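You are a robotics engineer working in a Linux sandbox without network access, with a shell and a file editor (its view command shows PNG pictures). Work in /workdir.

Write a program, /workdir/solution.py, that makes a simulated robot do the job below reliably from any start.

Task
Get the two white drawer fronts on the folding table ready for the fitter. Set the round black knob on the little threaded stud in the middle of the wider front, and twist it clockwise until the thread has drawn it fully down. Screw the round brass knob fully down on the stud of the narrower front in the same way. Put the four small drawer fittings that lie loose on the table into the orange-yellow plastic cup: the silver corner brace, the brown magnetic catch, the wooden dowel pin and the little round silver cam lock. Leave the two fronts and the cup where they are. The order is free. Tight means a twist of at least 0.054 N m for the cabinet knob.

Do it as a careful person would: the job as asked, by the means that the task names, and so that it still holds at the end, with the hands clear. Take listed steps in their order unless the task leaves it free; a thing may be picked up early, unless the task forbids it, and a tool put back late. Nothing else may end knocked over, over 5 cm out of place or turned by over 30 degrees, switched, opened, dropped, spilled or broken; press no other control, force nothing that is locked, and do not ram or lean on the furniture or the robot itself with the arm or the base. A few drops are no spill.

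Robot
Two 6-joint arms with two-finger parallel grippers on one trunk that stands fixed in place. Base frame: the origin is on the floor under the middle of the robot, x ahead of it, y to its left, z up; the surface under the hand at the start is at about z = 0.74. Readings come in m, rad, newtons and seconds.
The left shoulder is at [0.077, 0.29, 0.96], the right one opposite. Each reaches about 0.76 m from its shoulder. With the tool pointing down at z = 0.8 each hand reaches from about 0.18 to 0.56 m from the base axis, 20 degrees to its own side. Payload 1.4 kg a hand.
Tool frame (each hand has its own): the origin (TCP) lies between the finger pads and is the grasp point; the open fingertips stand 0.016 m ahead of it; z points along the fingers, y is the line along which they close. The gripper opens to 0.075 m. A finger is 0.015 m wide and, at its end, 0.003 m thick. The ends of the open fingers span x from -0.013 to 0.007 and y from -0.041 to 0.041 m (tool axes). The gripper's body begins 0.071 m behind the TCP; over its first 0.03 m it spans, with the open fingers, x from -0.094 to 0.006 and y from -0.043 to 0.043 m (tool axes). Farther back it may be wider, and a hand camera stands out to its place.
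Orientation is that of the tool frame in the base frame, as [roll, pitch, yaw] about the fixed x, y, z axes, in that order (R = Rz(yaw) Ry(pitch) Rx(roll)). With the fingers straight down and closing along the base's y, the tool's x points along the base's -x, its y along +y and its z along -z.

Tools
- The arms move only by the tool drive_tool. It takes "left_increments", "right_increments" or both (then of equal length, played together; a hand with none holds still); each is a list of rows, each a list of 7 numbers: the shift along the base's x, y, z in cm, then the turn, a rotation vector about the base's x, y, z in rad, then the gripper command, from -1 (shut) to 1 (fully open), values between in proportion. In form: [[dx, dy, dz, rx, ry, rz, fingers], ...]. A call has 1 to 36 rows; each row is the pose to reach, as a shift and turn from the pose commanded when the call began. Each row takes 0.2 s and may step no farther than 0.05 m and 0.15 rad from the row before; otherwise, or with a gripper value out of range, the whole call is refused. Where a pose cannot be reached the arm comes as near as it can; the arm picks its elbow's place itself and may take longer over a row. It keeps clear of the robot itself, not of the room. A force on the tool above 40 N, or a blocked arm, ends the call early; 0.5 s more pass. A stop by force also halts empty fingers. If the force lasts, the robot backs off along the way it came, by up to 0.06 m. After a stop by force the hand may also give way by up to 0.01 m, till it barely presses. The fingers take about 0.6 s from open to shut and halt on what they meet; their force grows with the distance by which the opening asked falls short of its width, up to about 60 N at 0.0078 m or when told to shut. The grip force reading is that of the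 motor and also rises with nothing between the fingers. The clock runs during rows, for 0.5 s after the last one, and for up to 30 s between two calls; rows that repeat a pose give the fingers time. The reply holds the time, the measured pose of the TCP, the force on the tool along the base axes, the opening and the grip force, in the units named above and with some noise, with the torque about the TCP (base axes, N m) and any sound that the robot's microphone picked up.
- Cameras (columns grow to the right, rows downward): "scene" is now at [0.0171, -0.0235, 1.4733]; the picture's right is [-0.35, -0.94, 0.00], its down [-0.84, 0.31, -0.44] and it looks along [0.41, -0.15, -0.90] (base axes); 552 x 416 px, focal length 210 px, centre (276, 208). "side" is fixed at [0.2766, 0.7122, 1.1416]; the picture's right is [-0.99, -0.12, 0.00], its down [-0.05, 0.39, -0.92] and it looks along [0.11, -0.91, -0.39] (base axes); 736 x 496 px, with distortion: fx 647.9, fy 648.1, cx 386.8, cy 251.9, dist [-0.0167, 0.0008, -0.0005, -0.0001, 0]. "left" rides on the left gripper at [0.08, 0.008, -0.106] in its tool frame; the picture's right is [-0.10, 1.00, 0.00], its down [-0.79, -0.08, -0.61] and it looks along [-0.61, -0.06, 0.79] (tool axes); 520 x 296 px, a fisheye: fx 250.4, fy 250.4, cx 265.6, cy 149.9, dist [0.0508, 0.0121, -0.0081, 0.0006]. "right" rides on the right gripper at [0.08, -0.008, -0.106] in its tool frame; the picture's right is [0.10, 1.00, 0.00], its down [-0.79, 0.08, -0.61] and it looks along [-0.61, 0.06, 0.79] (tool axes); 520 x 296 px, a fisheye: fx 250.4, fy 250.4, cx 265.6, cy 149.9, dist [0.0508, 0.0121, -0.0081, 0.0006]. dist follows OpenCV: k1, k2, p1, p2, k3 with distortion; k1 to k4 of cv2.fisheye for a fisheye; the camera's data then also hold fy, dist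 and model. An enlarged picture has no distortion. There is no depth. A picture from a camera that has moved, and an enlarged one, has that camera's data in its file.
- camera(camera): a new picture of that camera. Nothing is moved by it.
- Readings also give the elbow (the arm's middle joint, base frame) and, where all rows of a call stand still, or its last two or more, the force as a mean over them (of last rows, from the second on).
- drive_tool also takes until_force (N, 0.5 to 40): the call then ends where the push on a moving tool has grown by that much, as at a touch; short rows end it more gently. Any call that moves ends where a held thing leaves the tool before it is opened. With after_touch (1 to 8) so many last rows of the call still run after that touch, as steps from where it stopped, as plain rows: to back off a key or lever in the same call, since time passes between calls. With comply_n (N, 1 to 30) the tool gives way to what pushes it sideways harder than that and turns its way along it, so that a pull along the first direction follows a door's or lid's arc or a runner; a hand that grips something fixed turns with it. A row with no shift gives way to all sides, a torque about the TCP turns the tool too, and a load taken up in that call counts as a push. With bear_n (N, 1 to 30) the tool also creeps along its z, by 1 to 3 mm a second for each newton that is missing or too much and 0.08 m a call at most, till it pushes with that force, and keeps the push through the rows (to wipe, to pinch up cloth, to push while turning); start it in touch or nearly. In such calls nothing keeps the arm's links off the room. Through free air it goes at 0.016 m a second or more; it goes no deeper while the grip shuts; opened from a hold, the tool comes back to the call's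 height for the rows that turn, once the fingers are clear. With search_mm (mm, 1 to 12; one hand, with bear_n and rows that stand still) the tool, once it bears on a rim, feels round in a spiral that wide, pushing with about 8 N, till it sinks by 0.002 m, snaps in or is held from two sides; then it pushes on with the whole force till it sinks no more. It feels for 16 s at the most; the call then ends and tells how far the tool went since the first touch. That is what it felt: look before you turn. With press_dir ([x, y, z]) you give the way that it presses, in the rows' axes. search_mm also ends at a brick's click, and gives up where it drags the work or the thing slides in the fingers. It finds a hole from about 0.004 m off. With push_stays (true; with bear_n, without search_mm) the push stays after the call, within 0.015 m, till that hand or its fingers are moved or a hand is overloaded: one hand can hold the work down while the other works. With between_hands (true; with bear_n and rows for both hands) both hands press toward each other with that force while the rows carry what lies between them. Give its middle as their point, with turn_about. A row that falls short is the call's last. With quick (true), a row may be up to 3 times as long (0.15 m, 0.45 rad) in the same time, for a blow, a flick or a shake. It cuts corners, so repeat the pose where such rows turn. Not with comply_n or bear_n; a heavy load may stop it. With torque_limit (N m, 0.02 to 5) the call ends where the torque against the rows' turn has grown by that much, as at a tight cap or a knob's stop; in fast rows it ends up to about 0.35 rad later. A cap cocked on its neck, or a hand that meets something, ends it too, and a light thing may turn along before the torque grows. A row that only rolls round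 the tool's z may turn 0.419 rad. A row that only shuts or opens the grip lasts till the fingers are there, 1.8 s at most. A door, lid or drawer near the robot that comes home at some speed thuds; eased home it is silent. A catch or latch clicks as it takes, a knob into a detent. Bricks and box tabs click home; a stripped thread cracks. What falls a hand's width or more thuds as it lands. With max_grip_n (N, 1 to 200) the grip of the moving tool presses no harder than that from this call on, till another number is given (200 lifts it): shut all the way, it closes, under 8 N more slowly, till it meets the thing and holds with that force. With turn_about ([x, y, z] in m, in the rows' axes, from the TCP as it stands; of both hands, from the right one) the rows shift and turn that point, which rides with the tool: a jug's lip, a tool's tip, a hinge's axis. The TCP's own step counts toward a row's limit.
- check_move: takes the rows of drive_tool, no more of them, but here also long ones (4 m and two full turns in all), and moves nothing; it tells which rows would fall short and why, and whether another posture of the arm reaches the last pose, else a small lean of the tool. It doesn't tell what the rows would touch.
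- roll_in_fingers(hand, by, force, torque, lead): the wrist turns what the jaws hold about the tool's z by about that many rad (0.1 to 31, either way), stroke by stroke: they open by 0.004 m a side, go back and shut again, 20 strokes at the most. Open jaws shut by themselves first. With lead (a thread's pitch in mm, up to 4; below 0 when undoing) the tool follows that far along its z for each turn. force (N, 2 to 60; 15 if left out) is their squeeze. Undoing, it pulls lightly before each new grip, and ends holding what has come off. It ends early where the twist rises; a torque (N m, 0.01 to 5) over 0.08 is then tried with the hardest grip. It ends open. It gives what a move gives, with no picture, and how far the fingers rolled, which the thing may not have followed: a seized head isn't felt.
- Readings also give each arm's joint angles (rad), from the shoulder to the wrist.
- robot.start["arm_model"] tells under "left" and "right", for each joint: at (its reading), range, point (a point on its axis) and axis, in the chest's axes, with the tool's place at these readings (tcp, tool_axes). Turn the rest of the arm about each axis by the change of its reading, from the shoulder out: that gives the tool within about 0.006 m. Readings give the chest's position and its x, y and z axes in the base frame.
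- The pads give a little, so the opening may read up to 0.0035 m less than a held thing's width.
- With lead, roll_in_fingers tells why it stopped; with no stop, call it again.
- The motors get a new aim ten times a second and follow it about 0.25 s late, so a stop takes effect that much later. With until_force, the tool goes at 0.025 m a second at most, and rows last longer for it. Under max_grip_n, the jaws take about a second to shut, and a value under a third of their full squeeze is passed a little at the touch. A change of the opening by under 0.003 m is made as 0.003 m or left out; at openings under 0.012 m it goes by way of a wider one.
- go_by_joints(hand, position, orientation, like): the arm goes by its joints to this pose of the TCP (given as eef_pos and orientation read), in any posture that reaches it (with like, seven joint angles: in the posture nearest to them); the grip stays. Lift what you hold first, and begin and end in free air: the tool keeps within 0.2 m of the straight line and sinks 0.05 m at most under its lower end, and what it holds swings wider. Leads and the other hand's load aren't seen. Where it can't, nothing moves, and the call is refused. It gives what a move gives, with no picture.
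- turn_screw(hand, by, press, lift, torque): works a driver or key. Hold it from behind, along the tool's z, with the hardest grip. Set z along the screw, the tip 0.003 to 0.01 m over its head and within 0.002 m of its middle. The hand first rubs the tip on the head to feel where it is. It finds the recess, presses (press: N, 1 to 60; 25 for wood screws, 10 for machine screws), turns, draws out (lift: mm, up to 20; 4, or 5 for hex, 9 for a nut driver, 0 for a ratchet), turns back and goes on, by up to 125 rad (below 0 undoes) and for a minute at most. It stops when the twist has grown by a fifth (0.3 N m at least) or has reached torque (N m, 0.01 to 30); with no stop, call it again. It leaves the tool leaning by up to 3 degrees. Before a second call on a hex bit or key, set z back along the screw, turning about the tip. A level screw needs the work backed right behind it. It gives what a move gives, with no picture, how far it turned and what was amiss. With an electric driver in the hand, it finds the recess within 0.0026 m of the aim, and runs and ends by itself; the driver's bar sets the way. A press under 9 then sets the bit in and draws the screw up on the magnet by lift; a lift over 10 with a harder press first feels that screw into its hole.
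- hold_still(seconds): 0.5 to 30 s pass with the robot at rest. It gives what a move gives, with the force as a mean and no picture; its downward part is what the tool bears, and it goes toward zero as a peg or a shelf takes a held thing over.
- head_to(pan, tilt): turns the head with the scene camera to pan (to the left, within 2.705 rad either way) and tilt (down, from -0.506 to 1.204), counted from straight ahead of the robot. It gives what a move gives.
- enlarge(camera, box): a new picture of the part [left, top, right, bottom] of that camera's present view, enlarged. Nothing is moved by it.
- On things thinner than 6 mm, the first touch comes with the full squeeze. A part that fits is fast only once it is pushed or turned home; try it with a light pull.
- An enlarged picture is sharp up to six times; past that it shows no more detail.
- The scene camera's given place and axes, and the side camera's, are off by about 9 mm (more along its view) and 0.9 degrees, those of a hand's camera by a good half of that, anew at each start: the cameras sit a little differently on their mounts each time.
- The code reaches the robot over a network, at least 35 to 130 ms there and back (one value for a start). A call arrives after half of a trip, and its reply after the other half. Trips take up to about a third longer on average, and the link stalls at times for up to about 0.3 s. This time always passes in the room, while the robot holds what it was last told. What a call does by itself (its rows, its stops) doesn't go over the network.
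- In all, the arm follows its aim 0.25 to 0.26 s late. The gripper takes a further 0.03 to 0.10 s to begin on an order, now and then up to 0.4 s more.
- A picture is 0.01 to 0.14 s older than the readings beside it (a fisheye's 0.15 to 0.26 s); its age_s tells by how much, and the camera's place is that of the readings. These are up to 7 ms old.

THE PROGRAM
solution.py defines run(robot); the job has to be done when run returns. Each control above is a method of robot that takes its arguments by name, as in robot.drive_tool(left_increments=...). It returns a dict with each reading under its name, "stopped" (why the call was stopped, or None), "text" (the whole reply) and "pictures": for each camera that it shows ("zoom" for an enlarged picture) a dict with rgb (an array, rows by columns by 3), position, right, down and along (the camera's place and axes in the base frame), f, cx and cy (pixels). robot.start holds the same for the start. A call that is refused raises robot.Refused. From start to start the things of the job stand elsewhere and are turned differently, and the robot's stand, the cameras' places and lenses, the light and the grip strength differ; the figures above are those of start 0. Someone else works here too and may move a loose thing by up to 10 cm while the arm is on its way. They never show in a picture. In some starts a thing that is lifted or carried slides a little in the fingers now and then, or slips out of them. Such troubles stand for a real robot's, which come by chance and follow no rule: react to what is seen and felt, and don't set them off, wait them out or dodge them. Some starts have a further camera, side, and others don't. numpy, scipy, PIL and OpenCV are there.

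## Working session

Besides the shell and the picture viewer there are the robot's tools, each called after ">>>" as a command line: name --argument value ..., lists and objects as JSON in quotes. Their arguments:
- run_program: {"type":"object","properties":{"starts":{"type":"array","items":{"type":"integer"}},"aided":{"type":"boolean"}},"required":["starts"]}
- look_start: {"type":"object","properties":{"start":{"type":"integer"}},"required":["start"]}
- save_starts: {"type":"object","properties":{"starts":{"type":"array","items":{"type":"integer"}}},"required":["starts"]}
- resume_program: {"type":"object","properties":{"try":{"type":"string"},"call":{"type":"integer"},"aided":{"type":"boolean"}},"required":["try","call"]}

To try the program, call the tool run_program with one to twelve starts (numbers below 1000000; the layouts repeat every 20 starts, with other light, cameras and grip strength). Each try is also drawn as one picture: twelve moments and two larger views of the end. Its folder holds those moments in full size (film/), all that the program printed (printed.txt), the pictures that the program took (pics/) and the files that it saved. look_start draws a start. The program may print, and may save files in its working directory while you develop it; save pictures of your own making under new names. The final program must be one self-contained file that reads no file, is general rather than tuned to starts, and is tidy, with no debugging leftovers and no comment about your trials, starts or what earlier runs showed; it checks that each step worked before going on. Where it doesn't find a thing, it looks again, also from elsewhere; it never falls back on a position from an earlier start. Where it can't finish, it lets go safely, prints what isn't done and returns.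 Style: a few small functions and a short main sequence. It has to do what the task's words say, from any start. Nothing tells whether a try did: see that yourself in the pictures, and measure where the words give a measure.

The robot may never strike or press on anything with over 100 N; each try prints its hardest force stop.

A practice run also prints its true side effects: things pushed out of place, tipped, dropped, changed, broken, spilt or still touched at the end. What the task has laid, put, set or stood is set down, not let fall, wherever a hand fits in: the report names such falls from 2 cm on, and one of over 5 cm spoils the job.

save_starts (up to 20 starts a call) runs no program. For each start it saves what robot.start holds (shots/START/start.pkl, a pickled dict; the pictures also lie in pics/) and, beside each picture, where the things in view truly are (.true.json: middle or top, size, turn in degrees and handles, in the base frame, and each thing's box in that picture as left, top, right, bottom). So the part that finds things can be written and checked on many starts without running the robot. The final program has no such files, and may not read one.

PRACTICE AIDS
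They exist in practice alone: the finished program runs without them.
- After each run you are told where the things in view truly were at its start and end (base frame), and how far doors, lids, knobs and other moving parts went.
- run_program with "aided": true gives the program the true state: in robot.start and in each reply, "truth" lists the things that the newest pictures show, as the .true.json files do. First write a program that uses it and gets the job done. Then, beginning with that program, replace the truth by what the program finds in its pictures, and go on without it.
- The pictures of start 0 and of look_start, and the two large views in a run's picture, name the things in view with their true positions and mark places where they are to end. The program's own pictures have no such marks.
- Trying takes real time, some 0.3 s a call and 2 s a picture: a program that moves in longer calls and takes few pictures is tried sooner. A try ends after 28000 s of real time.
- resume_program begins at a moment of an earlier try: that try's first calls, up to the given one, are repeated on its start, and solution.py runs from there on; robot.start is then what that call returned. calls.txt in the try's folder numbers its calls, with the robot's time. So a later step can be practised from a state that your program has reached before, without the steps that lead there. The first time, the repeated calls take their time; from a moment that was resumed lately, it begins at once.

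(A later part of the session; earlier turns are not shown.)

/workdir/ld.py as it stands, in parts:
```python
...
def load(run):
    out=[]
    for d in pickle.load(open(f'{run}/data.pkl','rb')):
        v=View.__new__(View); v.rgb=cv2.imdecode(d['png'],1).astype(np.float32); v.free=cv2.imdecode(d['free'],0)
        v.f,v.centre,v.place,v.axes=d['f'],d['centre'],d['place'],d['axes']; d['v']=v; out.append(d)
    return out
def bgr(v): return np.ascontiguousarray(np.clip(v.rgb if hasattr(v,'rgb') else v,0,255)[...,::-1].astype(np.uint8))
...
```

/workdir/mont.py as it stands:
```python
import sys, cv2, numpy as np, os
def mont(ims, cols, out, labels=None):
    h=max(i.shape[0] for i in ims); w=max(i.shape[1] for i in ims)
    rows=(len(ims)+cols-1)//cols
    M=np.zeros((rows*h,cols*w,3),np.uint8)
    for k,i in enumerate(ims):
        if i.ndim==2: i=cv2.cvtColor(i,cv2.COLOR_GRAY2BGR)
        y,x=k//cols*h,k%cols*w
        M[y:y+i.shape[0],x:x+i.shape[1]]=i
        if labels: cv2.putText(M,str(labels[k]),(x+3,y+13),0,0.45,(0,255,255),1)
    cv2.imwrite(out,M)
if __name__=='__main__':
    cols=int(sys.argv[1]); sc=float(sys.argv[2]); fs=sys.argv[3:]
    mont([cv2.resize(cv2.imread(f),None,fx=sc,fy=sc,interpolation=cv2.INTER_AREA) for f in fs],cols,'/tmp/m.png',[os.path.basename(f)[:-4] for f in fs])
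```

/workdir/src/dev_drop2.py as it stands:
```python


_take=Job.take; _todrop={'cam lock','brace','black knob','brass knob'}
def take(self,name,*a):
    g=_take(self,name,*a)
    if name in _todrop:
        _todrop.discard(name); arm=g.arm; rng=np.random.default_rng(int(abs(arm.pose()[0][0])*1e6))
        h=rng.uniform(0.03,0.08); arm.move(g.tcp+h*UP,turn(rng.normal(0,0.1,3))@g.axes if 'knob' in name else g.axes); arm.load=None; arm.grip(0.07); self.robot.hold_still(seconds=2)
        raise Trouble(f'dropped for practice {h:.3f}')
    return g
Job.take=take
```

>>> run_program --starts '[80,91,84,96,81,87,93,95]' --aided true

```text
start 80: the program ran to its end; ended at 1940 s after 712 calls; force stops 0; side effects: front knob0 tipped; front knob1 tipped; front knob1 on the floor; picture: runs/016_start80/film.png
truly, at the start (base frame, m): deep drawer front middle [0.41, -0.16, 0.749], turned 90.0 degrees; small drawer front middle [0.4, 0.14, 0.749], turned 90.0 degrees; corner brace middle [0.54, -0.2, 0.746], turned 0.0 degrees; parts cup middle [0.56, -0.01, 0.77], turned 0.0 degrees; magnetic catch middle [0.54, -0.13, 0.746], turned 0.0 degrees; dowel pin middle [0.53, 0.11, 0.745], turned 0.0 degrees; cam lock middle [0.53, 0.18, 0.746], turned 0.0 degrees; cabinet knob middle [0.27, -0.1, 0.754], turned 0.0 degrees; cabinet knob middle [0.27, 0.08, 0.754], turned 0.0 degrees
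truly, at the end (base frame, m): deep drawer front middle [0.41, -0.16, 0.749], turned 90.0 degrees; small drawer front middle [0.4, 0.14, 0.749], turned 90.0 degrees; corner brace middle [0.56, -0.011, 0.764], turned 10.0 degrees; parts cup middle [0.562, -0.009, 0.77], turned 0.0 degrees; magnetic catch middle [0.564, 0.007, 0.754], turned 29.0 degrees; dowel pin middle [0.574, -0.021, 0.749], turned -19.0 degrees; cam lock middle [0.583, -0.024, 0.76], turned 102.0 degrees; sash brush middle [0.491, -0.7, 0.748], turned 0.0 degrees; claw hammer middle [0.62, -0.416, 0.754], turned 12.0 degrees
truly, parts that move: heat pump remote power button slides from 0 (shut) to 3 (open) mm: -0 at the start, -0 to -0 on the way, -0 at the end; left nail slides from 0 (shut) to 26 (open) mm: 0 at the start, 0 to 0 on the way, 0 at the end
cam lock: dropped for practice 0.044
brace: dropped for practice 0.034
black knob: dropped for practice 0.074
brass knob: dropped for practice 0.038
black knob: the black knob is not where it was
Not done: black knob, brass knob.

start 91: the program ran to its end; ended at 2036 s after 1114 calls; force stops 0; side effects: corner brace was let fall 4 cm into its place; cam lock was let fall 5 cm into its place; picture: runs/016_start91/film.png
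truly, at the start (base frame, m): deep drawer front middle [0.51, -0.11, 0.749], turned 90.0 degrees; small drawer front middle [0.5, 0.19, 0.749], turned 90.0 degrees; corner brace middle [0.64, -0.15, 0.746], turned 0.0 degrees; parts cup middle [0.66, 0.04, 0.77], turned 0.0 degrees; magnetic catch middle [0.64, -0.08, 0.746], turned 0.0 degrees; dowel pin middle [0.63, 0.16, 0.745], turned 0.0 degrees; cam lock middle [0.63, 0.23, 0.746], turned 0.0 degrees; cabinet knob middle [0.37, 0.13, 0.754], turned 0.0 degrees; cabinet knob middle [0.37, -0.05, 0.754], turned 0.0 degrees
truly, at the end (base frame, m): deep drawer front middle [0.509, -0.109, 0.749], turned 87.0 degrees; small drawer front middle [0.499, 0.201, 0.749], turned 87.0 degrees; corner brace middle [0.669, 0.039, 0.754], turned 20.0 degrees; parts cup middle [0.661, 0.04, 0.77], turned 0.0 degrees; magnetic catch middle [0.647, 0.054, 0.752], turned 33.0 degrees; dowel pin middle [0.665, 0.013, 0.749], turned 7.0 degrees; cam lock middle [0.691, 0.218, 0.748], turned -67.0 degrees; cabinet knob middle [0.499, 0.201, 0.774], turned 59.0 degrees
truly, parts that move: middle nail slides from 0 (shut) to 26 (open) mm: 0 at the start, 0 to 0 on the way, 0 at the end; heat pump remote power button slides from 0 (shut) to 3 (open) mm: -0 at the start, -0 to -0 on the way, -0 at the end; heat pump remote warmer button slides from 0 (shut) to 3 (open) mm: -0 at the start, -0 to -0 on the way, -0 at the end; heat pump remote cooler button slides from 0 (shut) to 3 (open) mm: -0 at the start, -0 to -0 on the way, -0 at the end; left nail slides from 0 (shut) to 26 (open) mm: 0 at the start, 0 to 0 on the way, 0 at the end; right nail slides from 0 (shut) to 26 (open) mm: 0 at the start, 0 to 0 on the way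, 0 at the end
cam lock: the cam lock is not where it was
cam lock: the cam lock is not where it was
brace: dropped for practice 0.079
black knob: dropped for practice 0.052
brass knob: dropped for practice 0.034
brass knob: stopped in row 6 (left hand): the held thing left the tool; the commanded pose is now the measured one
cam lock: the cam lock is not where it was
cam lock: the cam lock is not where it was
cam lock: dropped for practice 0.054
cam lock: it is not in the fingers
Not done: cam lock.

start 84: the program ran to its end; ended at 1824 s after 947 calls; force stops 0; side effects: front knob0 tipped; picture: runs/016_start84/film.png
truly, at the start (base frame, m): deep drawer front middle [0.46, -0.26, 0.749], turned 90.0 degrees; small drawer front middle [0.45, 0.04, 0.749], turned 90.0 degrees; corner brace middle [0.59, -0.3, 0.746], turned 0.0 degrees; parts cup middle [0.61, -0.11, 0.77], turned 0.0 degrees; magnetic catch middle [0.59, -0.23, 0.746], turned 0.0 degrees; dowel pin middle [0.58, 0.01, 0.745], turned 0.0 degrees; cam lock middle [0.58, 0.08, 0.746], turned 0.0 degrees; cabinet knob middle [0.32, -0.2, 0.754], turned 0.0 degrees; cabinet knob middle [0.32, -0.02, 0.754], turned 0.0 degrees
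truly, at the end (base frame, m): deep drawer front middle [0.455, -0.264, 0.749], turned 88.0 degrees; small drawer front middle [0.45, 0.04, 0.749], turned 90.0 degrees; corner brace middle [0.632, -0.102, 0.775], turned 12.0 degrees; parts cup middle [0.611, -0.111, 0.77], turned 0.0 degrees; magnetic catch middle [0.611, -0.112, 0.76], turned 20.0 degrees; dowel pin middle [0.613, -0.112, 0.749], turned 36.0 degrees; cam lock middle [0.627, -0.123, 0.75], turned 123.0 degrees; cabinet knob middle [0.455, -0.264, 0.774], turned 94.0 degrees
truly, parts that move: heat pump remote power button slides from 0 (shut) to 3 (open) mm: -0 at the start, -0 to -0 on the way, -0 at the end; heat pump remote warmer button slides from 0 (shut) to 3 (open) mm: -0 at the start, -0 to -0 on the way, -0 at the end; heat pump remote cooler button slides from 0 (shut) to 3 (open) mm: -0 at the start, -0 to -0 on the way, -0 at the end
cam lock: dropped for practice 0.057
catch: the catch is not where it was
brace: dropped for practice 0.037
black knob: dropped for practice 0.031
black knob: the black knob does not look as it should
brass knob: the front is not where it was
brass knob: dropped for practice 0.038
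brass knob: the front is not where it was
brass knob: the brass knob is not where it was
brass knob: the brass knob is not where it was
brass knob: the brass knob is not where it was
Not done: brass knob.

start 96: the program ran to its end; ended at 1919 s after 847 calls; force stops 0; side effects: front knob0 tipped; front knob1 tipped; front knob1 on the floor; picture: runs/016_start96/film.png
truly, at the start (base frame, m): deep drawer front middle [0.36, -0.26, 0.749], turned 90.0 degrees; small drawer front middle [0.35, 0.04, 0.749], turned 90.0 degrees; corner brace middle [0.49, -0.3, 0.746], turned 0.0 degrees; parts cup middle [0.51, -0.11, 0.77], turned 0.0 degrees; magnetic catch middle [0.49, -0.23, 0.746], turned 0.0 degrees; dowel pin middle [0.48, 0.01, 0.745], turned 0.0 degrees; cam lock middle [0.48, 0.08, 0.746], turned 0.0 degrees; cabinet knob middle [0.22, -0.02, 0.754], turned 0.0 degrees; cabinet knob middle [0.22, -0.2, 0.754], turned 0.0 degrees
truly, at the end (base frame, m): deep drawer front middle [0.36, -0.26, 0.749], turned 90.0 degrees; small drawer front middle [0.358, 0.048, 0.749], turned 90.0 degrees; corner brace middle [0.497, -0.109, 0.763], turned 50.0 degrees; parts cup middle [0.511, -0.11, 0.77], turned 0.0 degrees; magnetic catch middle [0.514, -0.104, 0.75], turned 16.0 degrees; dowel pin middle [0.512, -0.135, 0.749], turned -2.0 degrees; cam lock middle [0.519, -0.123, 0.752], turned 5.0 degrees; claw hammer middle [0.57, -0.516, 0.754], turned 12.0 degrees; cabinet knob middle [0.274, 0.109, 0.753], turned 42.0 degrees; oak tread sample middle [0.6, 0.28, 0.75], turned 3.0 degrees; sash brush middle [0.441, -0.8, 0.748], turned 0.0 degrees
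truly, parts that move: heat pump remote cooler button slides from 0 (shut) to 3 (open) mm: -0 at the start, -0 to -0 on the way, -0 at the end; heat pump remote warmer button slides from 0 (shut) to 3 (open) mm: -0 at the start, -0 to -0 on the way, -0 at the end; heat pump remote power button slides from 0 (shut) to 3 (open) mm: -0 at the start, -0 to -0 on the way, -0 at the end
cam lock: the cam lock is not where it was
cam lock: dropped for practice 0.049
brace: dropped for practice 0.059
black knob: dropped for practice 0.035
black knob: the black knob is not where it was
brass knob: stopped in row 6 (left hand): the held thing left the tool; the commanded pose is now the measured one
brass knob: dropped for practice 0.077
brass knob: the fingertips do not get down beside it
brass knob: the brass knob is not where it was
brass knob: the fingertips do not get down beside it
brass knob: the brass knob is not where it was
Not done: black knob, brass knob.

start 81: the program ran to its end; ended at 2234 s after 1008 calls; force stops 0; side effects: front knob1 tipped; picture: runs/016_start81/film.png
truly, at the start (base frame, m): deep drawer front middle [0.46, -0.11, 0.749], turned 90.0 degrees; small drawer front middle [0.45, 0.19, 0.749], turned 90.0 degrees; corner brace middle [0.59, -0.15, 0.746], turned 0.0 degrees; parts cup middle [0.61, 0.04, 0.77], turned 0.0 degrees; magnetic catch middle [0.59, -0.08, 0.746], turned 0.0 degrees; dowel pin middle [0.58, 0.16, 0.745], turned 0.0 degrees; cam lock middle [0.58, 0.23, 0.746], turned 0.0 degrees; cabinet knob middle [0.32, 0.13, 0.754], turned 0.0 degrees; cabinet knob middle [0.32, -0.05, 0.754], turned 0.0 degrees
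truly, at the end (base frame, m): deep drawer front middle [0.46, -0.11, 0.749], turned 90.0 degrees; small drawer front middle [0.446, 0.197, 0.749], turned 88.0 degrees; corner brace middle [0.626, 0.052, 0.763], turned 37.0 degrees; parts cup middle [0.611, 0.039, 0.77], turned 0.0 degrees; magnetic catch middle [0.618, 0.049, 0.75], turned 31.0 degrees; dowel pin middle [0.617, 0.018, 0.749], turned -8.0 degrees; cam lock middle [0.641, 0.031, 0.752], turned 162.0 degrees; cabinet knob middle [0.446, 0.197, 0.774], turned -124.0 degrees; sash brush middle [0.541, -0.65, 0.748], turned 0.0 degrees
truly, parts that move: heat pump remote power button slides from 0 (shut) to 3 (open) mm: -0 at the start, -0 to -0 on the way, -0 at the end; left nail slides from 0 (shut) to 26 (open) mm: 0 at the start, 0 to 0 on the way, 0 at the end; heat pump remote warmer button slides from 0 (shut) to 3 (open) mm: -0 at the start, -0 to -0 on the way, -0 at the end; heat pump remote cooler button slides from 0 (shut) to 3 (open) mm: -0 at the start, -0 to -0 on the way, -0 at the end
cam lock: dropped for practice 0.030
brace: dropped for practice 0.070
black knob: dropped for practice 0.076
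brass knob: dropped for practice 0.079
brass knob: stopped in row 8 (left hand): the held thing left the tool; the commanded pose is now the measured one
brass knob: the brass knob is not where it was
brass knob: the stud is not where it was
Not done: black knob.

start 87: the program ran to its end; ended at 1994 s after 1030 calls; force stops 0; side effects: none; picture: runs/016_start87/film.png
truly, at the start (base frame, m): deep drawer front middle [0.41, -0.26, 0.749], turned 90.0 degrees; small drawer front middle [0.4, 0.04, 0.749], turned 90.0 degrees; corner brace middle [0.54, -0.3, 0.746], turned 0.0 degrees; parts cup middle [0.56, -0.11, 0.77], turned 0.0 degrees; magnetic catch middle [0.54, -0.23, 0.746], turned 0.0 degrees; dowel pin middle [0.53, 0.01, 0.745], turned 0.0 degrees; cam lock middle [0.53, 0.08, 0.746], turned 0.0 degrees; cabinet knob middle [0.27, -0.02, 0.754], turned 0.0 degrees; cabinet knob middle [0.27, -0.2, 0.754], turned 0.0 degrees
truly, at the end (base frame, m): deep drawer front middle [0.409, -0.255, 0.749], turned 87.0 degrees; small drawer front middle [0.399, 0.044, 0.749], turned 88.0 degrees; corner brace middle [0.523, -0.297, 0.748], turned 40.0 degrees; parts cup middle [0.561, -0.11, 0.77], turned 0.0 degrees; magnetic catch middle [0.564, -0.107, 0.75], turned 19.0 degrees; dowel pin middle [0.571, -0.122, 0.749], turned 20.0 degrees; cam lock middle [0.575, -0.134, 0.75], turned 75.0 degrees; cabinet knob middle [0.409, -0.255, 0.774], turned -5.0 degrees; claw hammer middle [0.62, -0.516, 0.754], turned 12.0 degrees
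truly, parts that move: left nail slides from 0 (shut) to 26 (open) mm: 0 at the start, 0 to 0 on the way, 0 at the end; middle nail slides from 0 (shut) to 26 (open) mm: 0 at the start, 0 to 0 on the way, 0 at the end; right nail slides from 0 (shut) to 26 (open) mm: 0 at the start, 0 to 0 on the way, 0 at the end; heat pump remote power button slides from 0 (shut) to 3 (open) mm: -0 at the start, -0 to -0 on the way, -0 at the end
cam lock: dropped for practice 0.048
brace: dropped for practice 0.055
brace: it is not in the fingers
black knob: dropped for practice 0.067
black knob: the black knob does not look as it should
brass knob: dropped for practice 0.061
brace: the brace is not where it was
survey: the front's edges are not where they were
brace: the fingertips do not get down beside it
brace: the brace is not where it was
brace: it is not in the fingers
Not done: brace.

start 93: the program ran to its end; ended at 2128 s after 1043 calls; force stops 0; side effects: front knob0 tipped; dowel pin was let fall 3 cm into its place; cam lock was let fall 4 cm into its place; picture: runs/016_start93/film.png
truly, at the start (base frame, m): deep drawer front middle [0.46, -0.21, 0.749], turned 90.0 degrees; small drawer front middle [0.45, 0.09, 0.749], turned 90.0 degrees; corner brace middle [0.59, -0.25, 0.746], turned 0.0 degrees; parts cup middle [0.61, -0.06, 0.77], turned 0.0 degrees; magnetic catch middle [0.59, -0.18, 0.746], turned 0.0 degrees; dowel pin middle [0.58, 0.06, 0.745], turned 0.0 degrees; cam lock middle [0.58, 0.13, 0.746], turned 0.0 degrees; cabinet knob middle [0.32, -0.15, 0.754], turned 0.0 degrees; cabinet knob middle [0.32, 0.03, 0.754], turned 0.0 degrees
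truly, at the end (base frame, m): deep drawer front middle [0.473, -0.209, 0.749], turned 89.0 degrees; small drawer front middle [0.45, 0.09, 0.749], turned 90.0 degrees; corner brace middle [0.631, -0.051, 0.765], turned 53.0 degrees; parts cup middle [0.612, -0.059, 0.77], turned 0.0 degrees; magnetic catch middle [0.623, -0.062, 0.756], turned 18.0 degrees; dowel pin middle [0.603, -0.073, 0.749], turned -50.0 degrees; cam lock middle [0.58, 0.12, 0.748], turned 6.0 degrees; cabinet knob middle [0.473, -0.209, 0.774], turned 11.0 degrees
truly, parts that move: middle nail slides from 0 (shut) to 26 (open) mm: 0 at the start, 0 to 0 on the way, 0 at the end; heat pump remote warmer button slides from 0 (shut) to 3 (open) mm: -0 at the start, -0 to -0 on the way, -0 at the end; heat pump remote power button slides from 0 (shut) to 3 (open) mm: -0 at the start, -0 to -0 on the way, -0 at the end
cam lock: dropped for practice 0.038
cam lock: the cam lock is not where it was
brace: dropped for practice 0.067
black knob: dropped for practice 0.037
black knob: the fingertips do not get down beside it
brass knob: dropped for practice 0.038
brass knob: it is not in the fingers
cam lock: the cam lock is not where it was
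cam lock: it is not in the fingers
brass knob: the brass knob is not where it was
brass knob: the brass knob is not where it was
cam lock: it is not in the fingers
cam lock: the cam lock is not where it was
brass knob: the brass knob is not where it was
brass knob: the brass knob is not where it was
Not done: cam lock, brass knob.

start 95: the program ran to its end; ended at 1701 s after 789 calls; force stops 0; side effects: front knob0 tipped; front knob0 is still touched; picture: runs/016_start95/film.png
truly, at the start (base frame, m): deep drawer front middle [0.46, -0.16, 0.749], turned 90.0 degrees; small drawer front middle [0.45, 0.14, 0.749], turned 90.0 degrees; corner brace middle [0.59, -0.2, 0.746], turned 0.0 degrees; parts cup middle [0.61, -0.01, 0.77], turned 0.0 degrees; magnetic catch middle [0.59, -0.13, 0.746], turned 0.0 degrees; dowel pin middle [0.58, 0.11, 0.745], turned 0.0 degrees; cam lock middle [0.58, 0.18, 0.746], turned 0.0 degrees; cabinet knob middle [0.32, 0.08, 0.754], turned 0.0 degrees; cabinet knob middle [0.32, -0.1, 0.754], turned 0.0 degrees
truly, at the end (base frame, m): deep drawer front middle [0.46, -0.158, 0.749], turned 89.0 degrees; small drawer front middle [0.45, 0.14, 0.749], turned 90.0 degrees; corner brace middle [0.626, 0.004, 0.763], turned 36.0 degrees; parts cup middle [0.612, -0.009, 0.77], turned 0.0 degrees; magnetic catch middle [0.617, -0.009, 0.75], turned 32.0 degrees; dowel pin middle [0.614, -0.033, 0.749], turned -5.0 degrees; cam lock middle [0.629, -0.033, 0.76], turned 25.0 degrees; cabinet knob middle [0.46, -0.158, 0.774], turned 61.0 degrees; sash brush middle [0.541, -0.7, 0.748], turned 0.0 degrees
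truly, parts that move: heat pump remote power button slides from 0 (shut) to 3 (open) mm: -0 at the start, -0 to -0 on the way, -0 at the end; heat pump remote warmer button slides from 0 (shut) to 3 (open) mm: -0 at the start, -0 to -0 on the way, -0 at the end; heat pump remote cooler button slides from 0 (shut) to 3 (open) mm: -0 at the start, -0 to -0 on the way, -0 at the end; left nail slides from 0 (shut) to 26 (open) mm: 0 at the start, 0 to 0 on the way, 0 at the end; middle nail slides from 0 (shut) to 26 (open) mm: 0 at the start, 0 to 0 on the way, 0 at the end
cam lock: dropped for practice 0.079
brace: dropped for practice 0.031
black knob: dropped for practice 0.051
brass knob: dropped for practice 0.062
brass knob: the brass knob is not where it was
Not done: brass knob.
```

```bash
cd /workdir; cat > sh.sh <<'EOF'
#!/bin/bash
# sh.sh run_start pattern(start) [lines]
grep -v "learn \|surprise\|settled\|  down \|in cup\|    fine\|stroke\|to turn\|^mount\|^fronts" runs/$1/dev.txt | awk -v p="$2" '$0~p{f=1} f' | head -${3:-60} | sed "s/'//g" | cut -c1-${4:-190}
EOF
chmod +x sh.sh; ./sh.sh 016_start80 "TROUBLE black knob drop" 200 | grep -v "found \(cup\|dowel\|cam\|catch\|brace\)" | head -50; echo; ./sh.sh 016_start95 "TROUBLE brass knob drop" 200 | grep -v "found \(cup\|dowel\|cam\|catch\|brace\)" | grep -v "spot black\|round black\|gap\|gripped" | head -50
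```

```text
TROUBLE black knob dropped for practice 0.074 305
  found black knob [(0.34, 215, -14, 740, 272, t102), (0.32, 316, -269, 740, 252, t68), (0.32, 315, -270, 740, 252, t68), (0.31, 203, -245, 740, 273, t102)]
  found brass knob [(0.83, 276, 80, 740, 0, *), (0.23, 696, 142, 740, 0), (0.22, 585, -51, 740, 0), (0.22, 584, -52, 740, 0)]
  found black knob [(0.4, 316, -264, 740, 205, t68), (0.39, 317, -263, 740, 198, t68), (0.38, 316, -263, 740, 198, t68), (0.33, 400, -9, 740, -6, t68)]
  found black knob [(0.37, 164, -122, 740, 82, t68), (0.35, 165, -140, 740, 80, t68), (0.35, 313, -270, 740, 251, t68), (0.33, 164, -139, 740, 73, t102)]
  found black knob [(0.34, 594, -33, 740, 226, t68), (0.33, 596, -30, 740, 257, t68), (0.3, 429, 5, 759, 11, t68), (0.29, 484, 7, 740, 0)]
  found black knob [(0.32, 596, -21, 740, 274, t68), (0.28, 449, -27, 759, -4, t102), (0.27, 412, -17, 740, 176, t68), (0.27, 415, -17, 740, 180, t68)]
  found black knob [(0.41, 323, -258, 740, 212, t68), (0.39, 318, -259, 740, 160, t68), (0.34, 317, -263, 740, 140, t68), (0.3, 485, -454, 740, 35, t102)]
  found black knob [(0.29, 313, -269, 740, 0), (0.28, 397, -32, 759, 170, t68), (0.28, 397, -32, 759, 172, t68), (0.28, 341, -25, 740, 12, t68)]
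  found black knob [(0.39, 358, 3, 740, 195, t68), (0.38, 358, 3, 740, 195, t68), (0.28, 385, 10, 759, 5, t68), (0.27, 208, 104, 740, 0)]
  found black knob [(0.29, 444, -13, 740, 202, t68), (0.28, 411, 0, 740, -18, t68), (0.28, 432, -14, 740, 200, t68), (0.24, 544, 293, 740, 0)]
== brass knob 384 1191 775.9
  grasp left [276.   79.5 770. ] z [0. 0.] y [40.9 40.1  0. ] 60.0 tilt 0.0
   spot brass knob 0.86 [-0.6 -3.5] 0.0
   spot brass knob 0.82 [0.4 0.3] 0.0
   round brass knob [ 0.1 -0.2 -0.2] [ 0.6 -1.8] 0.85
   spot brass knob 0.77 [0. 0.] 0.0
   round brass knob [ 0.5 -0.1 -0.8] [-0.2 -0.1] 0.75
  gripped # 397 t 807.4 tcp [275.9  76.8 768. ] z [-0.4 -0. ] j6 0.044 F [0.2 0.3 0. ] T [0.05 0.   0.02] w 0.0307 23.8
   # 400 drive_tool {heard: thud}
TROUBLE brass knob dropped for practice 0.038 401
  found black knob [(0.32, 519, 315, 740, 92, t68), (0.31, 336, 15, 740, 90, t68), (0.31, 316, -270, 740, 258, t68), (0.31, 206, 128, 740, 276, t102)]
  found brass knob [(0.34, 569, 8, 740, 245, t102), (0.33, 577, 13, 740, 250, t68), (0.32, 578, 13, 740, 242, t68), (0.31, 690, 132, 740, 143, t68)]
  found black knob [(0.45, 315, -266, 740, 182, t68, *), (0.45, 314, -263, 740, 166, t68), (0.44, 315, -265, 740, 180, t68), (0.34, 314, -251, 740, 10, t102)]
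  found brass knob [(0.22, 544, -37, 740, 225, t68), (0.15, 535, -20, 740, 271, t102), (0.13, 540, -31, 740, 0, t180), (0.12, 561, -46, 740, 0)]
  found brass knob [(0.18, 200, -129, 740, 0)]
  found brass knob [(0.2, 196, 133, 740, 264, t102), (0.16, 196, 133, 740, 0), (0.15, 198, 131, 740, 235, t68)]
  found brass knob [(0.2, 570, 24, 740, 289, t68), (0.14, 530, 6, 740, 117, t102), (0.12, 520, -4, 740, 0)]
  found brass knob [(0.48, 590, -21, 740, 228, t102), (0.47, 590, -21, 740, 230, t102), (0.42, 594, -25, 740, 0, t180), (0.41, 594, -25, 740, 0, t180)]
  found brass knob [(0.34, 664, -10, 740, 261, t68), (0.33, 573, 26, 740, 306, t68), (0.32, 587, -25, 740, 295, t102), (0.32, 574, 26, 740, 305, t68)]
  found brass knob [(0.29, 615, -39, 740, 265, t68), (0.28, 614, -37, 740, 292, t68), (0.27, 593, -38, 740, 0), (0.26, 594, -38, 740, 0)]
  found brass knob [(0.37, 652, -8, 740, 267, t68), (0.34, 649, -3, 740, 322, t68), (0.27, 639, -12, 740, 123, t102), (0.27, 641, -12, 740, 125, t102)]
  found brass knob [(0.39, 596, -46, 740, 205, t68), (0.37, 596, -39, 740, 36, t102), (0.33, 596, -46, 740, 200, t68), (0.29, 584, -24, 740, 0)]
  found brass knob [(0.3, 626, 44, 740, 312, t68), (0.23, 605, 26, 740, 114, t102), (0.21, 577, 28, 740, 228, t102), (0.2, 565, 23, 740, 290, t68)]
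== black knob 488 1671 1044.6
  grasp right [ 314.8 -258.1  757.6] z [  0.4 -16.9] y [-57.3  -1.5   0. ] 58.0 tilt 68.0
   spot black knob 0.13 [ -5.4 -15. ] 173.5
TROUBLE black knob the black knob is not where it was 492
  found black knob [(0.33, 519, 314, 740, 88, t68), (0.32, 206, 117, 740, 268, t102), (0.32, 750, -420, 740, 293, t102), (0.31, 201, -230, 740, 90, t68)]
  found brass knob [(0.34, 580, 16, 740, 242, t68), (0.31, 690, 132, 740, 143, t68), (0.31, 690, 132, 740, 143, t68), (0.31, 582, -25, 740, 270, t102)]
  found black knob [(0.32, 399, -6, 740, -5, t68), (0.32, 399, -6, 740, -5, t68), (0.29, 356, -5, 740, 174, t102), (0.28, 428, -6, 740, 176, t102)]
  found brass knob [(0.2, 544, -30, 740, 275, t68), (0.17, 534, -25, 740, 270, t102), (0.17, 564, -46, 740, 0), (0.16, 540, -28, 740, 0, t180)]
  found black knob [(0.39, 166, -131, 740, 84, t68), (0.38, 166, -132, 740, 88, t68), (0.34, 164, -138, 740, 75, t102), (0.31, 151, 38, 740, 90, t102)]
  found brass knob [(0.18, 198, -128, 740, 0), (0.16, 197, -128, 740, 85, t102)]
  found black knob [(0.38, 164, 124, 740, 93, t102), (0.36, 164, 135, 740, 86, t102), (0.36, 164, 134, 740, 86, t102), (0.33, 360, 0, 740, 208, t68)]
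  found brass knob [(0.21, 196, 134, 740, 265, t102), (0.14, 197, 132, 740, 235, t68)]
  found black knob [(0.34, 415, -12, 740, 190, t68), (0.32, 401, -12, 740, 186, t68), (0.29, 320, -33, 740, 94, t68), (0.29, 160, 241, 740, 296, t68)]
  found brass knob [(0.19, 205, -40, 740, 277, t102), (0.16, 561, 20, 740, 0), (0.16, 567, 26, 740, 93, t68), (0.15, 539, 10, 740, 238, t102)]
  found black knob [(0.36, 595, -24, 740, 240, t68), (0.3, 596, -28, 740, 258, t68), (0.29, 432, 7, 759, 15, t68), (0.28, 483, 8, 740, 0)]
  found brass knob [(0.45, 591, -26, 740, 0, t180), (0.45, 592, -26, 740, 0, t180), (0.44, 589, -21, 740, 228, t102), (0.32, 594, -18, 740, 336, t102)]

TROUBLE brass knob dropped for practice 0.062 526
  found black knob [(0.9, 458, -160, 759, 0, *), (0.32, 605, -22, 740, 0), (0.32, 605, -22, 740, 0), (0.27, 230, 259, 740, 0)]
  found brass knob [(0.41, 617, -12, 740, 279, t68), (0.4, 621, -16, 740, 270, t68), (0.39, 619, -38, 740, 293, t102), (0.36, 623, -25, 740, -2, t102)]
  found brass knob [(0.16, 190, 114, 740, 0, t180)]
  found brass knob [(0.24, 592, -26, 740, 288, t68), (0.2, 577, -29, 740, 0), (0.15, 583, -23, 740, 0, t180), (0.12, 627, -3, 740, 286, t102)]
  found brass knob [(0.37, 637, -37, 740, 253, t68), (0.37, 636, -39, 740, 234, t68), (0.32, 626, -64, 740, 183, t68), (0.3, 644, -99, 740, 196, t68)]
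  found brass knob [(0.39, 631, 38, 740, 310, t68), (0.38, 631, 37, 740, 305, t68), (0.38, 631, 38, 740, 303, t68), (0.37, 681, -25, 740, 253, t68)]
  found brass knob [(0.31, 690, -70, 740, 284, t68), (0.3, 650, -39, 740, 87, t102), (0.28, 648, -39, 740, 86, t102), (0.26, 677, -73, 740, 84, t102)]
  found brass knob [(0.29, 634, 18, 740, 143, t102), (0.28, 689, -8, 740, 114, t102), (0.28, 688, -9, 740, 115, t102), (0.26, 624, 14, 740, 0)]
  found brass knob [(0.29, 640, -39, 740, 46, t102), (0.22, 624, -36, 740, 0), (0.22, 649, -52, 740, 0, t180), (0.22, 627, -36, 740, 44, t68)]
  found brass knob [(0.33, 641, 3, 740, 114, t102), (0.32, 641, 3, 740, 114, t102), (0.29, 655, 6, 740, 274, t68), (0.28, 702, 52, 740, 312, t68)]
  found black knob [(0.9, 457, -161, 759, 0, *), (0.33, 604, -23, 740, 0), (0.32, 604, -23, 740, 0), (0.29, 226, -128, 740, 0)]
  found brass knob [(0.44, 615, -13, 740, 288, t68), (0.4, 620, -39, 740, 297, t102), (0.39, 617, -16, 740, 256, t68), (0.38, 619, -38, 740, 294, t102)]
  found brass knob [(0.15, 576, -40, 740, 157, t68), (0.15, 578, -44, 740, 318, t102)]
  found brass knob [(0.24, 580, -26, 740, 280, t68), (0.19, 578, -23, 740, 303, t102), (0.19, 573, -28, 740, 0), (0.15, 594, -27, 740, 0, t180)]
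  found brass knob [(0.42, 634, -33, 740, 266, t68), (0.41, 632, -38, 740, 215, t68), (0.41, 636, -35, 740, 249, t68), (0.33, 634, -36, 740, 68, t102)]
  found brass knob [(0.44, 630, 37, 740, 305, t68, *), (0.42, 629, 37, 740, 310, t68), (0.4, 631, 36, 740, 289, t68), (0.34, 701, -21, 740, 261, t68)]
== brass knob 627 1843 1227.6
  grasp right [624.3  33.1 755.5] z [33.7 23.6] y [-32.9  46.9   0. ] 58.0 tilt 68.0
   spot brass knob 0.25 [ 3.1 -2.4] 287.0
TROUBLE brass knob the brass knob is not where it was 631
  found black knob [(0.91, 458, -162, 759, 0, *), (0.27, 606, -25, 740, 0), (0.26, 231, 262, 740, 0), (0.26, 227, -127, 740, 0)]
  found brass knob [(0.43, 621, -20, 740, 270, t68), (0.41, 620, -41, 740, 295, t102), (0.4, 621, -42, 740, 295, t102), (0.39, 614, -22, 740, 232, t68)]
  found brass knob [(0.22, 195, 114, 740, 258, t68)]
  found brass knob [(0.24, 583, -25, 740, 292, t68), (0.19, 578, -32, 740, 0), (0.18, 579, -27, 740, 307, t102), (0.15, 584, -27, 740, 0, t180)]
  found brass knob [(0.31, 642, -34, 740, 288, t68), (0.3, 642, -35, 740, 287, t68), (0.3, 629, -60, 740, 258, t102), (0.29, 629, -61, 740, 258, t102)]
  found brass knob [(0.37, 683, -28, 740, 261, t68), (np.float64(0.3), 628, 31, 740, 299, t102), (0.28, 643, -21, 740, 144, t102), (0.28, 624, -10, 740, 0)]
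  found brass knob [(0.35, 692, -77, 740, 255, t68), (0.31, 651, -41, 740, 88, t102), (0.27, 643, -26, 740, 162, t102), (0.23, 587, -30, 740, 276, t68)]
  found brass knob [(np.float64(0.3), 636, 15, 740, 138, t102), (np.float64(0.3), 635, 14, 740, 139, t102), (0.26, 688, -13, 740, 122, t102), (0.23, 632, 0, 740, 0)]
  found brass knob [(0.31, 641, -41, 740, 48, t102), (0.26, 635, -47, 740, 82, t102), (0.25, 624, -36, 740, 0), (0.25, 652, -52, 740, 228, t68)]
  found brass knob [(0.29, 640, 1, 740, 112, t102), (0.28, 642, 0, 740, 115, t102), (0.28, 654, 2, 740, 266, t68), (0.27, 655, 3, 740, 0, t180)]
  found black knob [(0.9, 456, -159, 759, 0, *), (0.3, 224, -131, 740, 0), (0.3, 228, 255, 740, 0), (0.23, 217, 211, 740, 0)]
  found brass knob [(0.39, 614, -14, 740, 265, t68), (0.36, 619, -38, 740, 302, t102), (0.35, 621, -25, 740, -2, t102), (0.35, 613, -18, 740, 234, t68)]
  found brass knob [(0.17, 192, 115, 740, 246, t68), (0.15, 576, -44, 740, 158, t68), (0.14, 569, -39, 740, 328, t102)]
  found brass knob [(0.25, 583, -27, 740, 264, t68), (0.19, 579, -25, 740, 292, t102), (0.18, 576, -31, 740, 0), (0.14, 580, -28, 740, 0, t180)]
  found brass knob [(0.38, 634, -36, 740, 267, t68), (0.37, 632, -39, 740, 220, t68), (0.32, 636, -93, 740, 195, t68), (0.31, 635, -93, 740, 196, t68)]
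  found brass knob [(0.31, 646, -20, 740, 140, t102), (0.31, 639, 1, 740, 280, t68), (np.float64(0.29), 628, 31, 740, 296, t102), (0.28, 634, -2, 740, 68, t102)]
  found brass knob [(0.35, 691, -75, 740, 283, t68), (0.31, 651, -42, 740, 85, t102), (0.25, 674, -75, 740, 81, t102), (0.25, 637, -31, 740, 325, t102)]
  found brass knob [(np.float64(0.3), 635, 15, 740, 144, t102), (0.3, 691, -12, 740, 123, t102), (np.float64(0.24), 627, 12, 740, 0), (0.24, 633, 1, 740, 0)]
  found brass knob [(0.28, 642, -42, 740, 50, t102), (0.22, 648, -56, 740, 0, t180), (0.22, 636, -44, 740, 32, t102), (0.22, 574, -18, 740, 198, t68)]
  found brass knob [(0.29, 643, 0, 740, 112, t102), (0.29, 704, 48, 740, 312, t68), (0.26, 657, 3, 740, 0, t180), (0.25, 655, 5, 740, 295, t68)]
  found black knob [(0.91, 458, -160, 759, 0, *), (0.3, 226, -128, 740, 0), (0.3, 605, -22, 740, 0), (0.29, 605, -22, 740, 0)]
  found brass knob [(0.43, 616, -12, 740, 286, t68), (0.4, 620, -38, 740, 296, t102), (0.4, 620, -38, 740, 293, t102), (0.38, 614, -20, 740, 227, t68)]
  found brass knob [(0.15, 576, -46, 740, 328, t102), (0.13, 572, -38, 740, 167, t68)]
  found brass knob [(0.25, 581, -26, 740, 284, t68), (0.19, 578, -26, 740, 298, t102), (0.18, 575, -32, 740, 0), (0.17, 580, -26, 740, 0, t180)]
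  found brass knob [(0.31, 647, -102, 740, 196, t68), (0.3, 632, -49, 740, 210, t68), (0.3, 630, -61, 740, 251, t102), (0.29, 630, -62, 740, 253, t102)]
  found brass knob [(0.37, 686, -27, 740, 263, t68), (0.32, 641, 2, 740, 282, t68), (0.32, 625, -8, 740, 0), (0.31, 644, -20, 740, 142, t102)]
  found brass knob [(0.39, 692, -79, 740, 246, t68), (0.34, 651, -42, 740, 82, t102), (0.26, 641, -26, 740, 162, t102), (0.24, 662, -40, 740, 286, t68)]
  found brass knob [(0.38, 693, -9, 740, 261, t68), (np.float64(0.31), 636, 17, 740, 143, t102), (np.float64(0.31), 638, 16, 740, 138, t102), (0.29, 696, -9, 740, 128, t102)]
  found brass knob [(0.3, 640, -40, 740, 52, t102), (0.25, 644, -41, 740, 29, t102), (0.22, 624, -38, 740, 0), (0.22, 646, -53, 740, 0, t180)]
```

```bash
cd /workdir && cat > t_last.py <<'EOF'
from ld import *
import sys
ims=[];L=[]
for s in sys.argv[2:]:
    D=load(f'runs/{sys.argv[1]}_start{s}'); d=[d for d in D if d['tag']=='wide'][-1]
    ims.append(cv2.resize(bgr(d['v']),None,fx=0.75,fy=0.75,interpolation=cv2.INTER_AREA)); L.append(s)
    T=[d for d in D if d['tag'] in('tile','wide')][-5:]
    print(s,{(t['name'][:7],tuple(t['centre']),t['tilt']) for d in T for t in d['truth'] if t['name'] in('cam lock','corner brace','cabinet knob')})
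mont(ims,3,'/tmp/m.png',L)
EOF
python3 t_last.py 016 80 95 96 81 84 93
```

```text
80 {('corner ', (0.56, -0.011, 0.764), 32), ('cam loc', (0.583, -0.024, 0.76), 180)}
95 {('corner ', (0.626, 0.004, 0.763), 0), ('cam loc', (0.629, -0.033, 0.76), 0), ('cabinet', (0.46, -0.158, 0.774), 0)}
96 {('cam loc', (0.519, -0.123, 0.752), 90), ('cabinet', (0.274, 0.109, 0.753), 68), ('corner ', (0.497, -0.109, 0.763), 0)}
81 {('cabinet', (0.446, 0.197, 0.774), 0), ('corner ', (0.626, 0.052, 0.763), 0), ('cam loc', (0.641, 0.031, 0.752), 90)}
84 {('cabinet', (0.455, -0.264, 0.774), 0), ('corner ', (0.632, -0.102, 0.775), 93), ('cam loc', (0.627, -0.123, 0.75), 180)}
93 {('corner ', (0.631, -0.051, 0.765), 14), ('cam loc', (0.58, 0.12, 0.748), 90), ('cabinet', (0.473, -0.209, 0.774), 0)}
```

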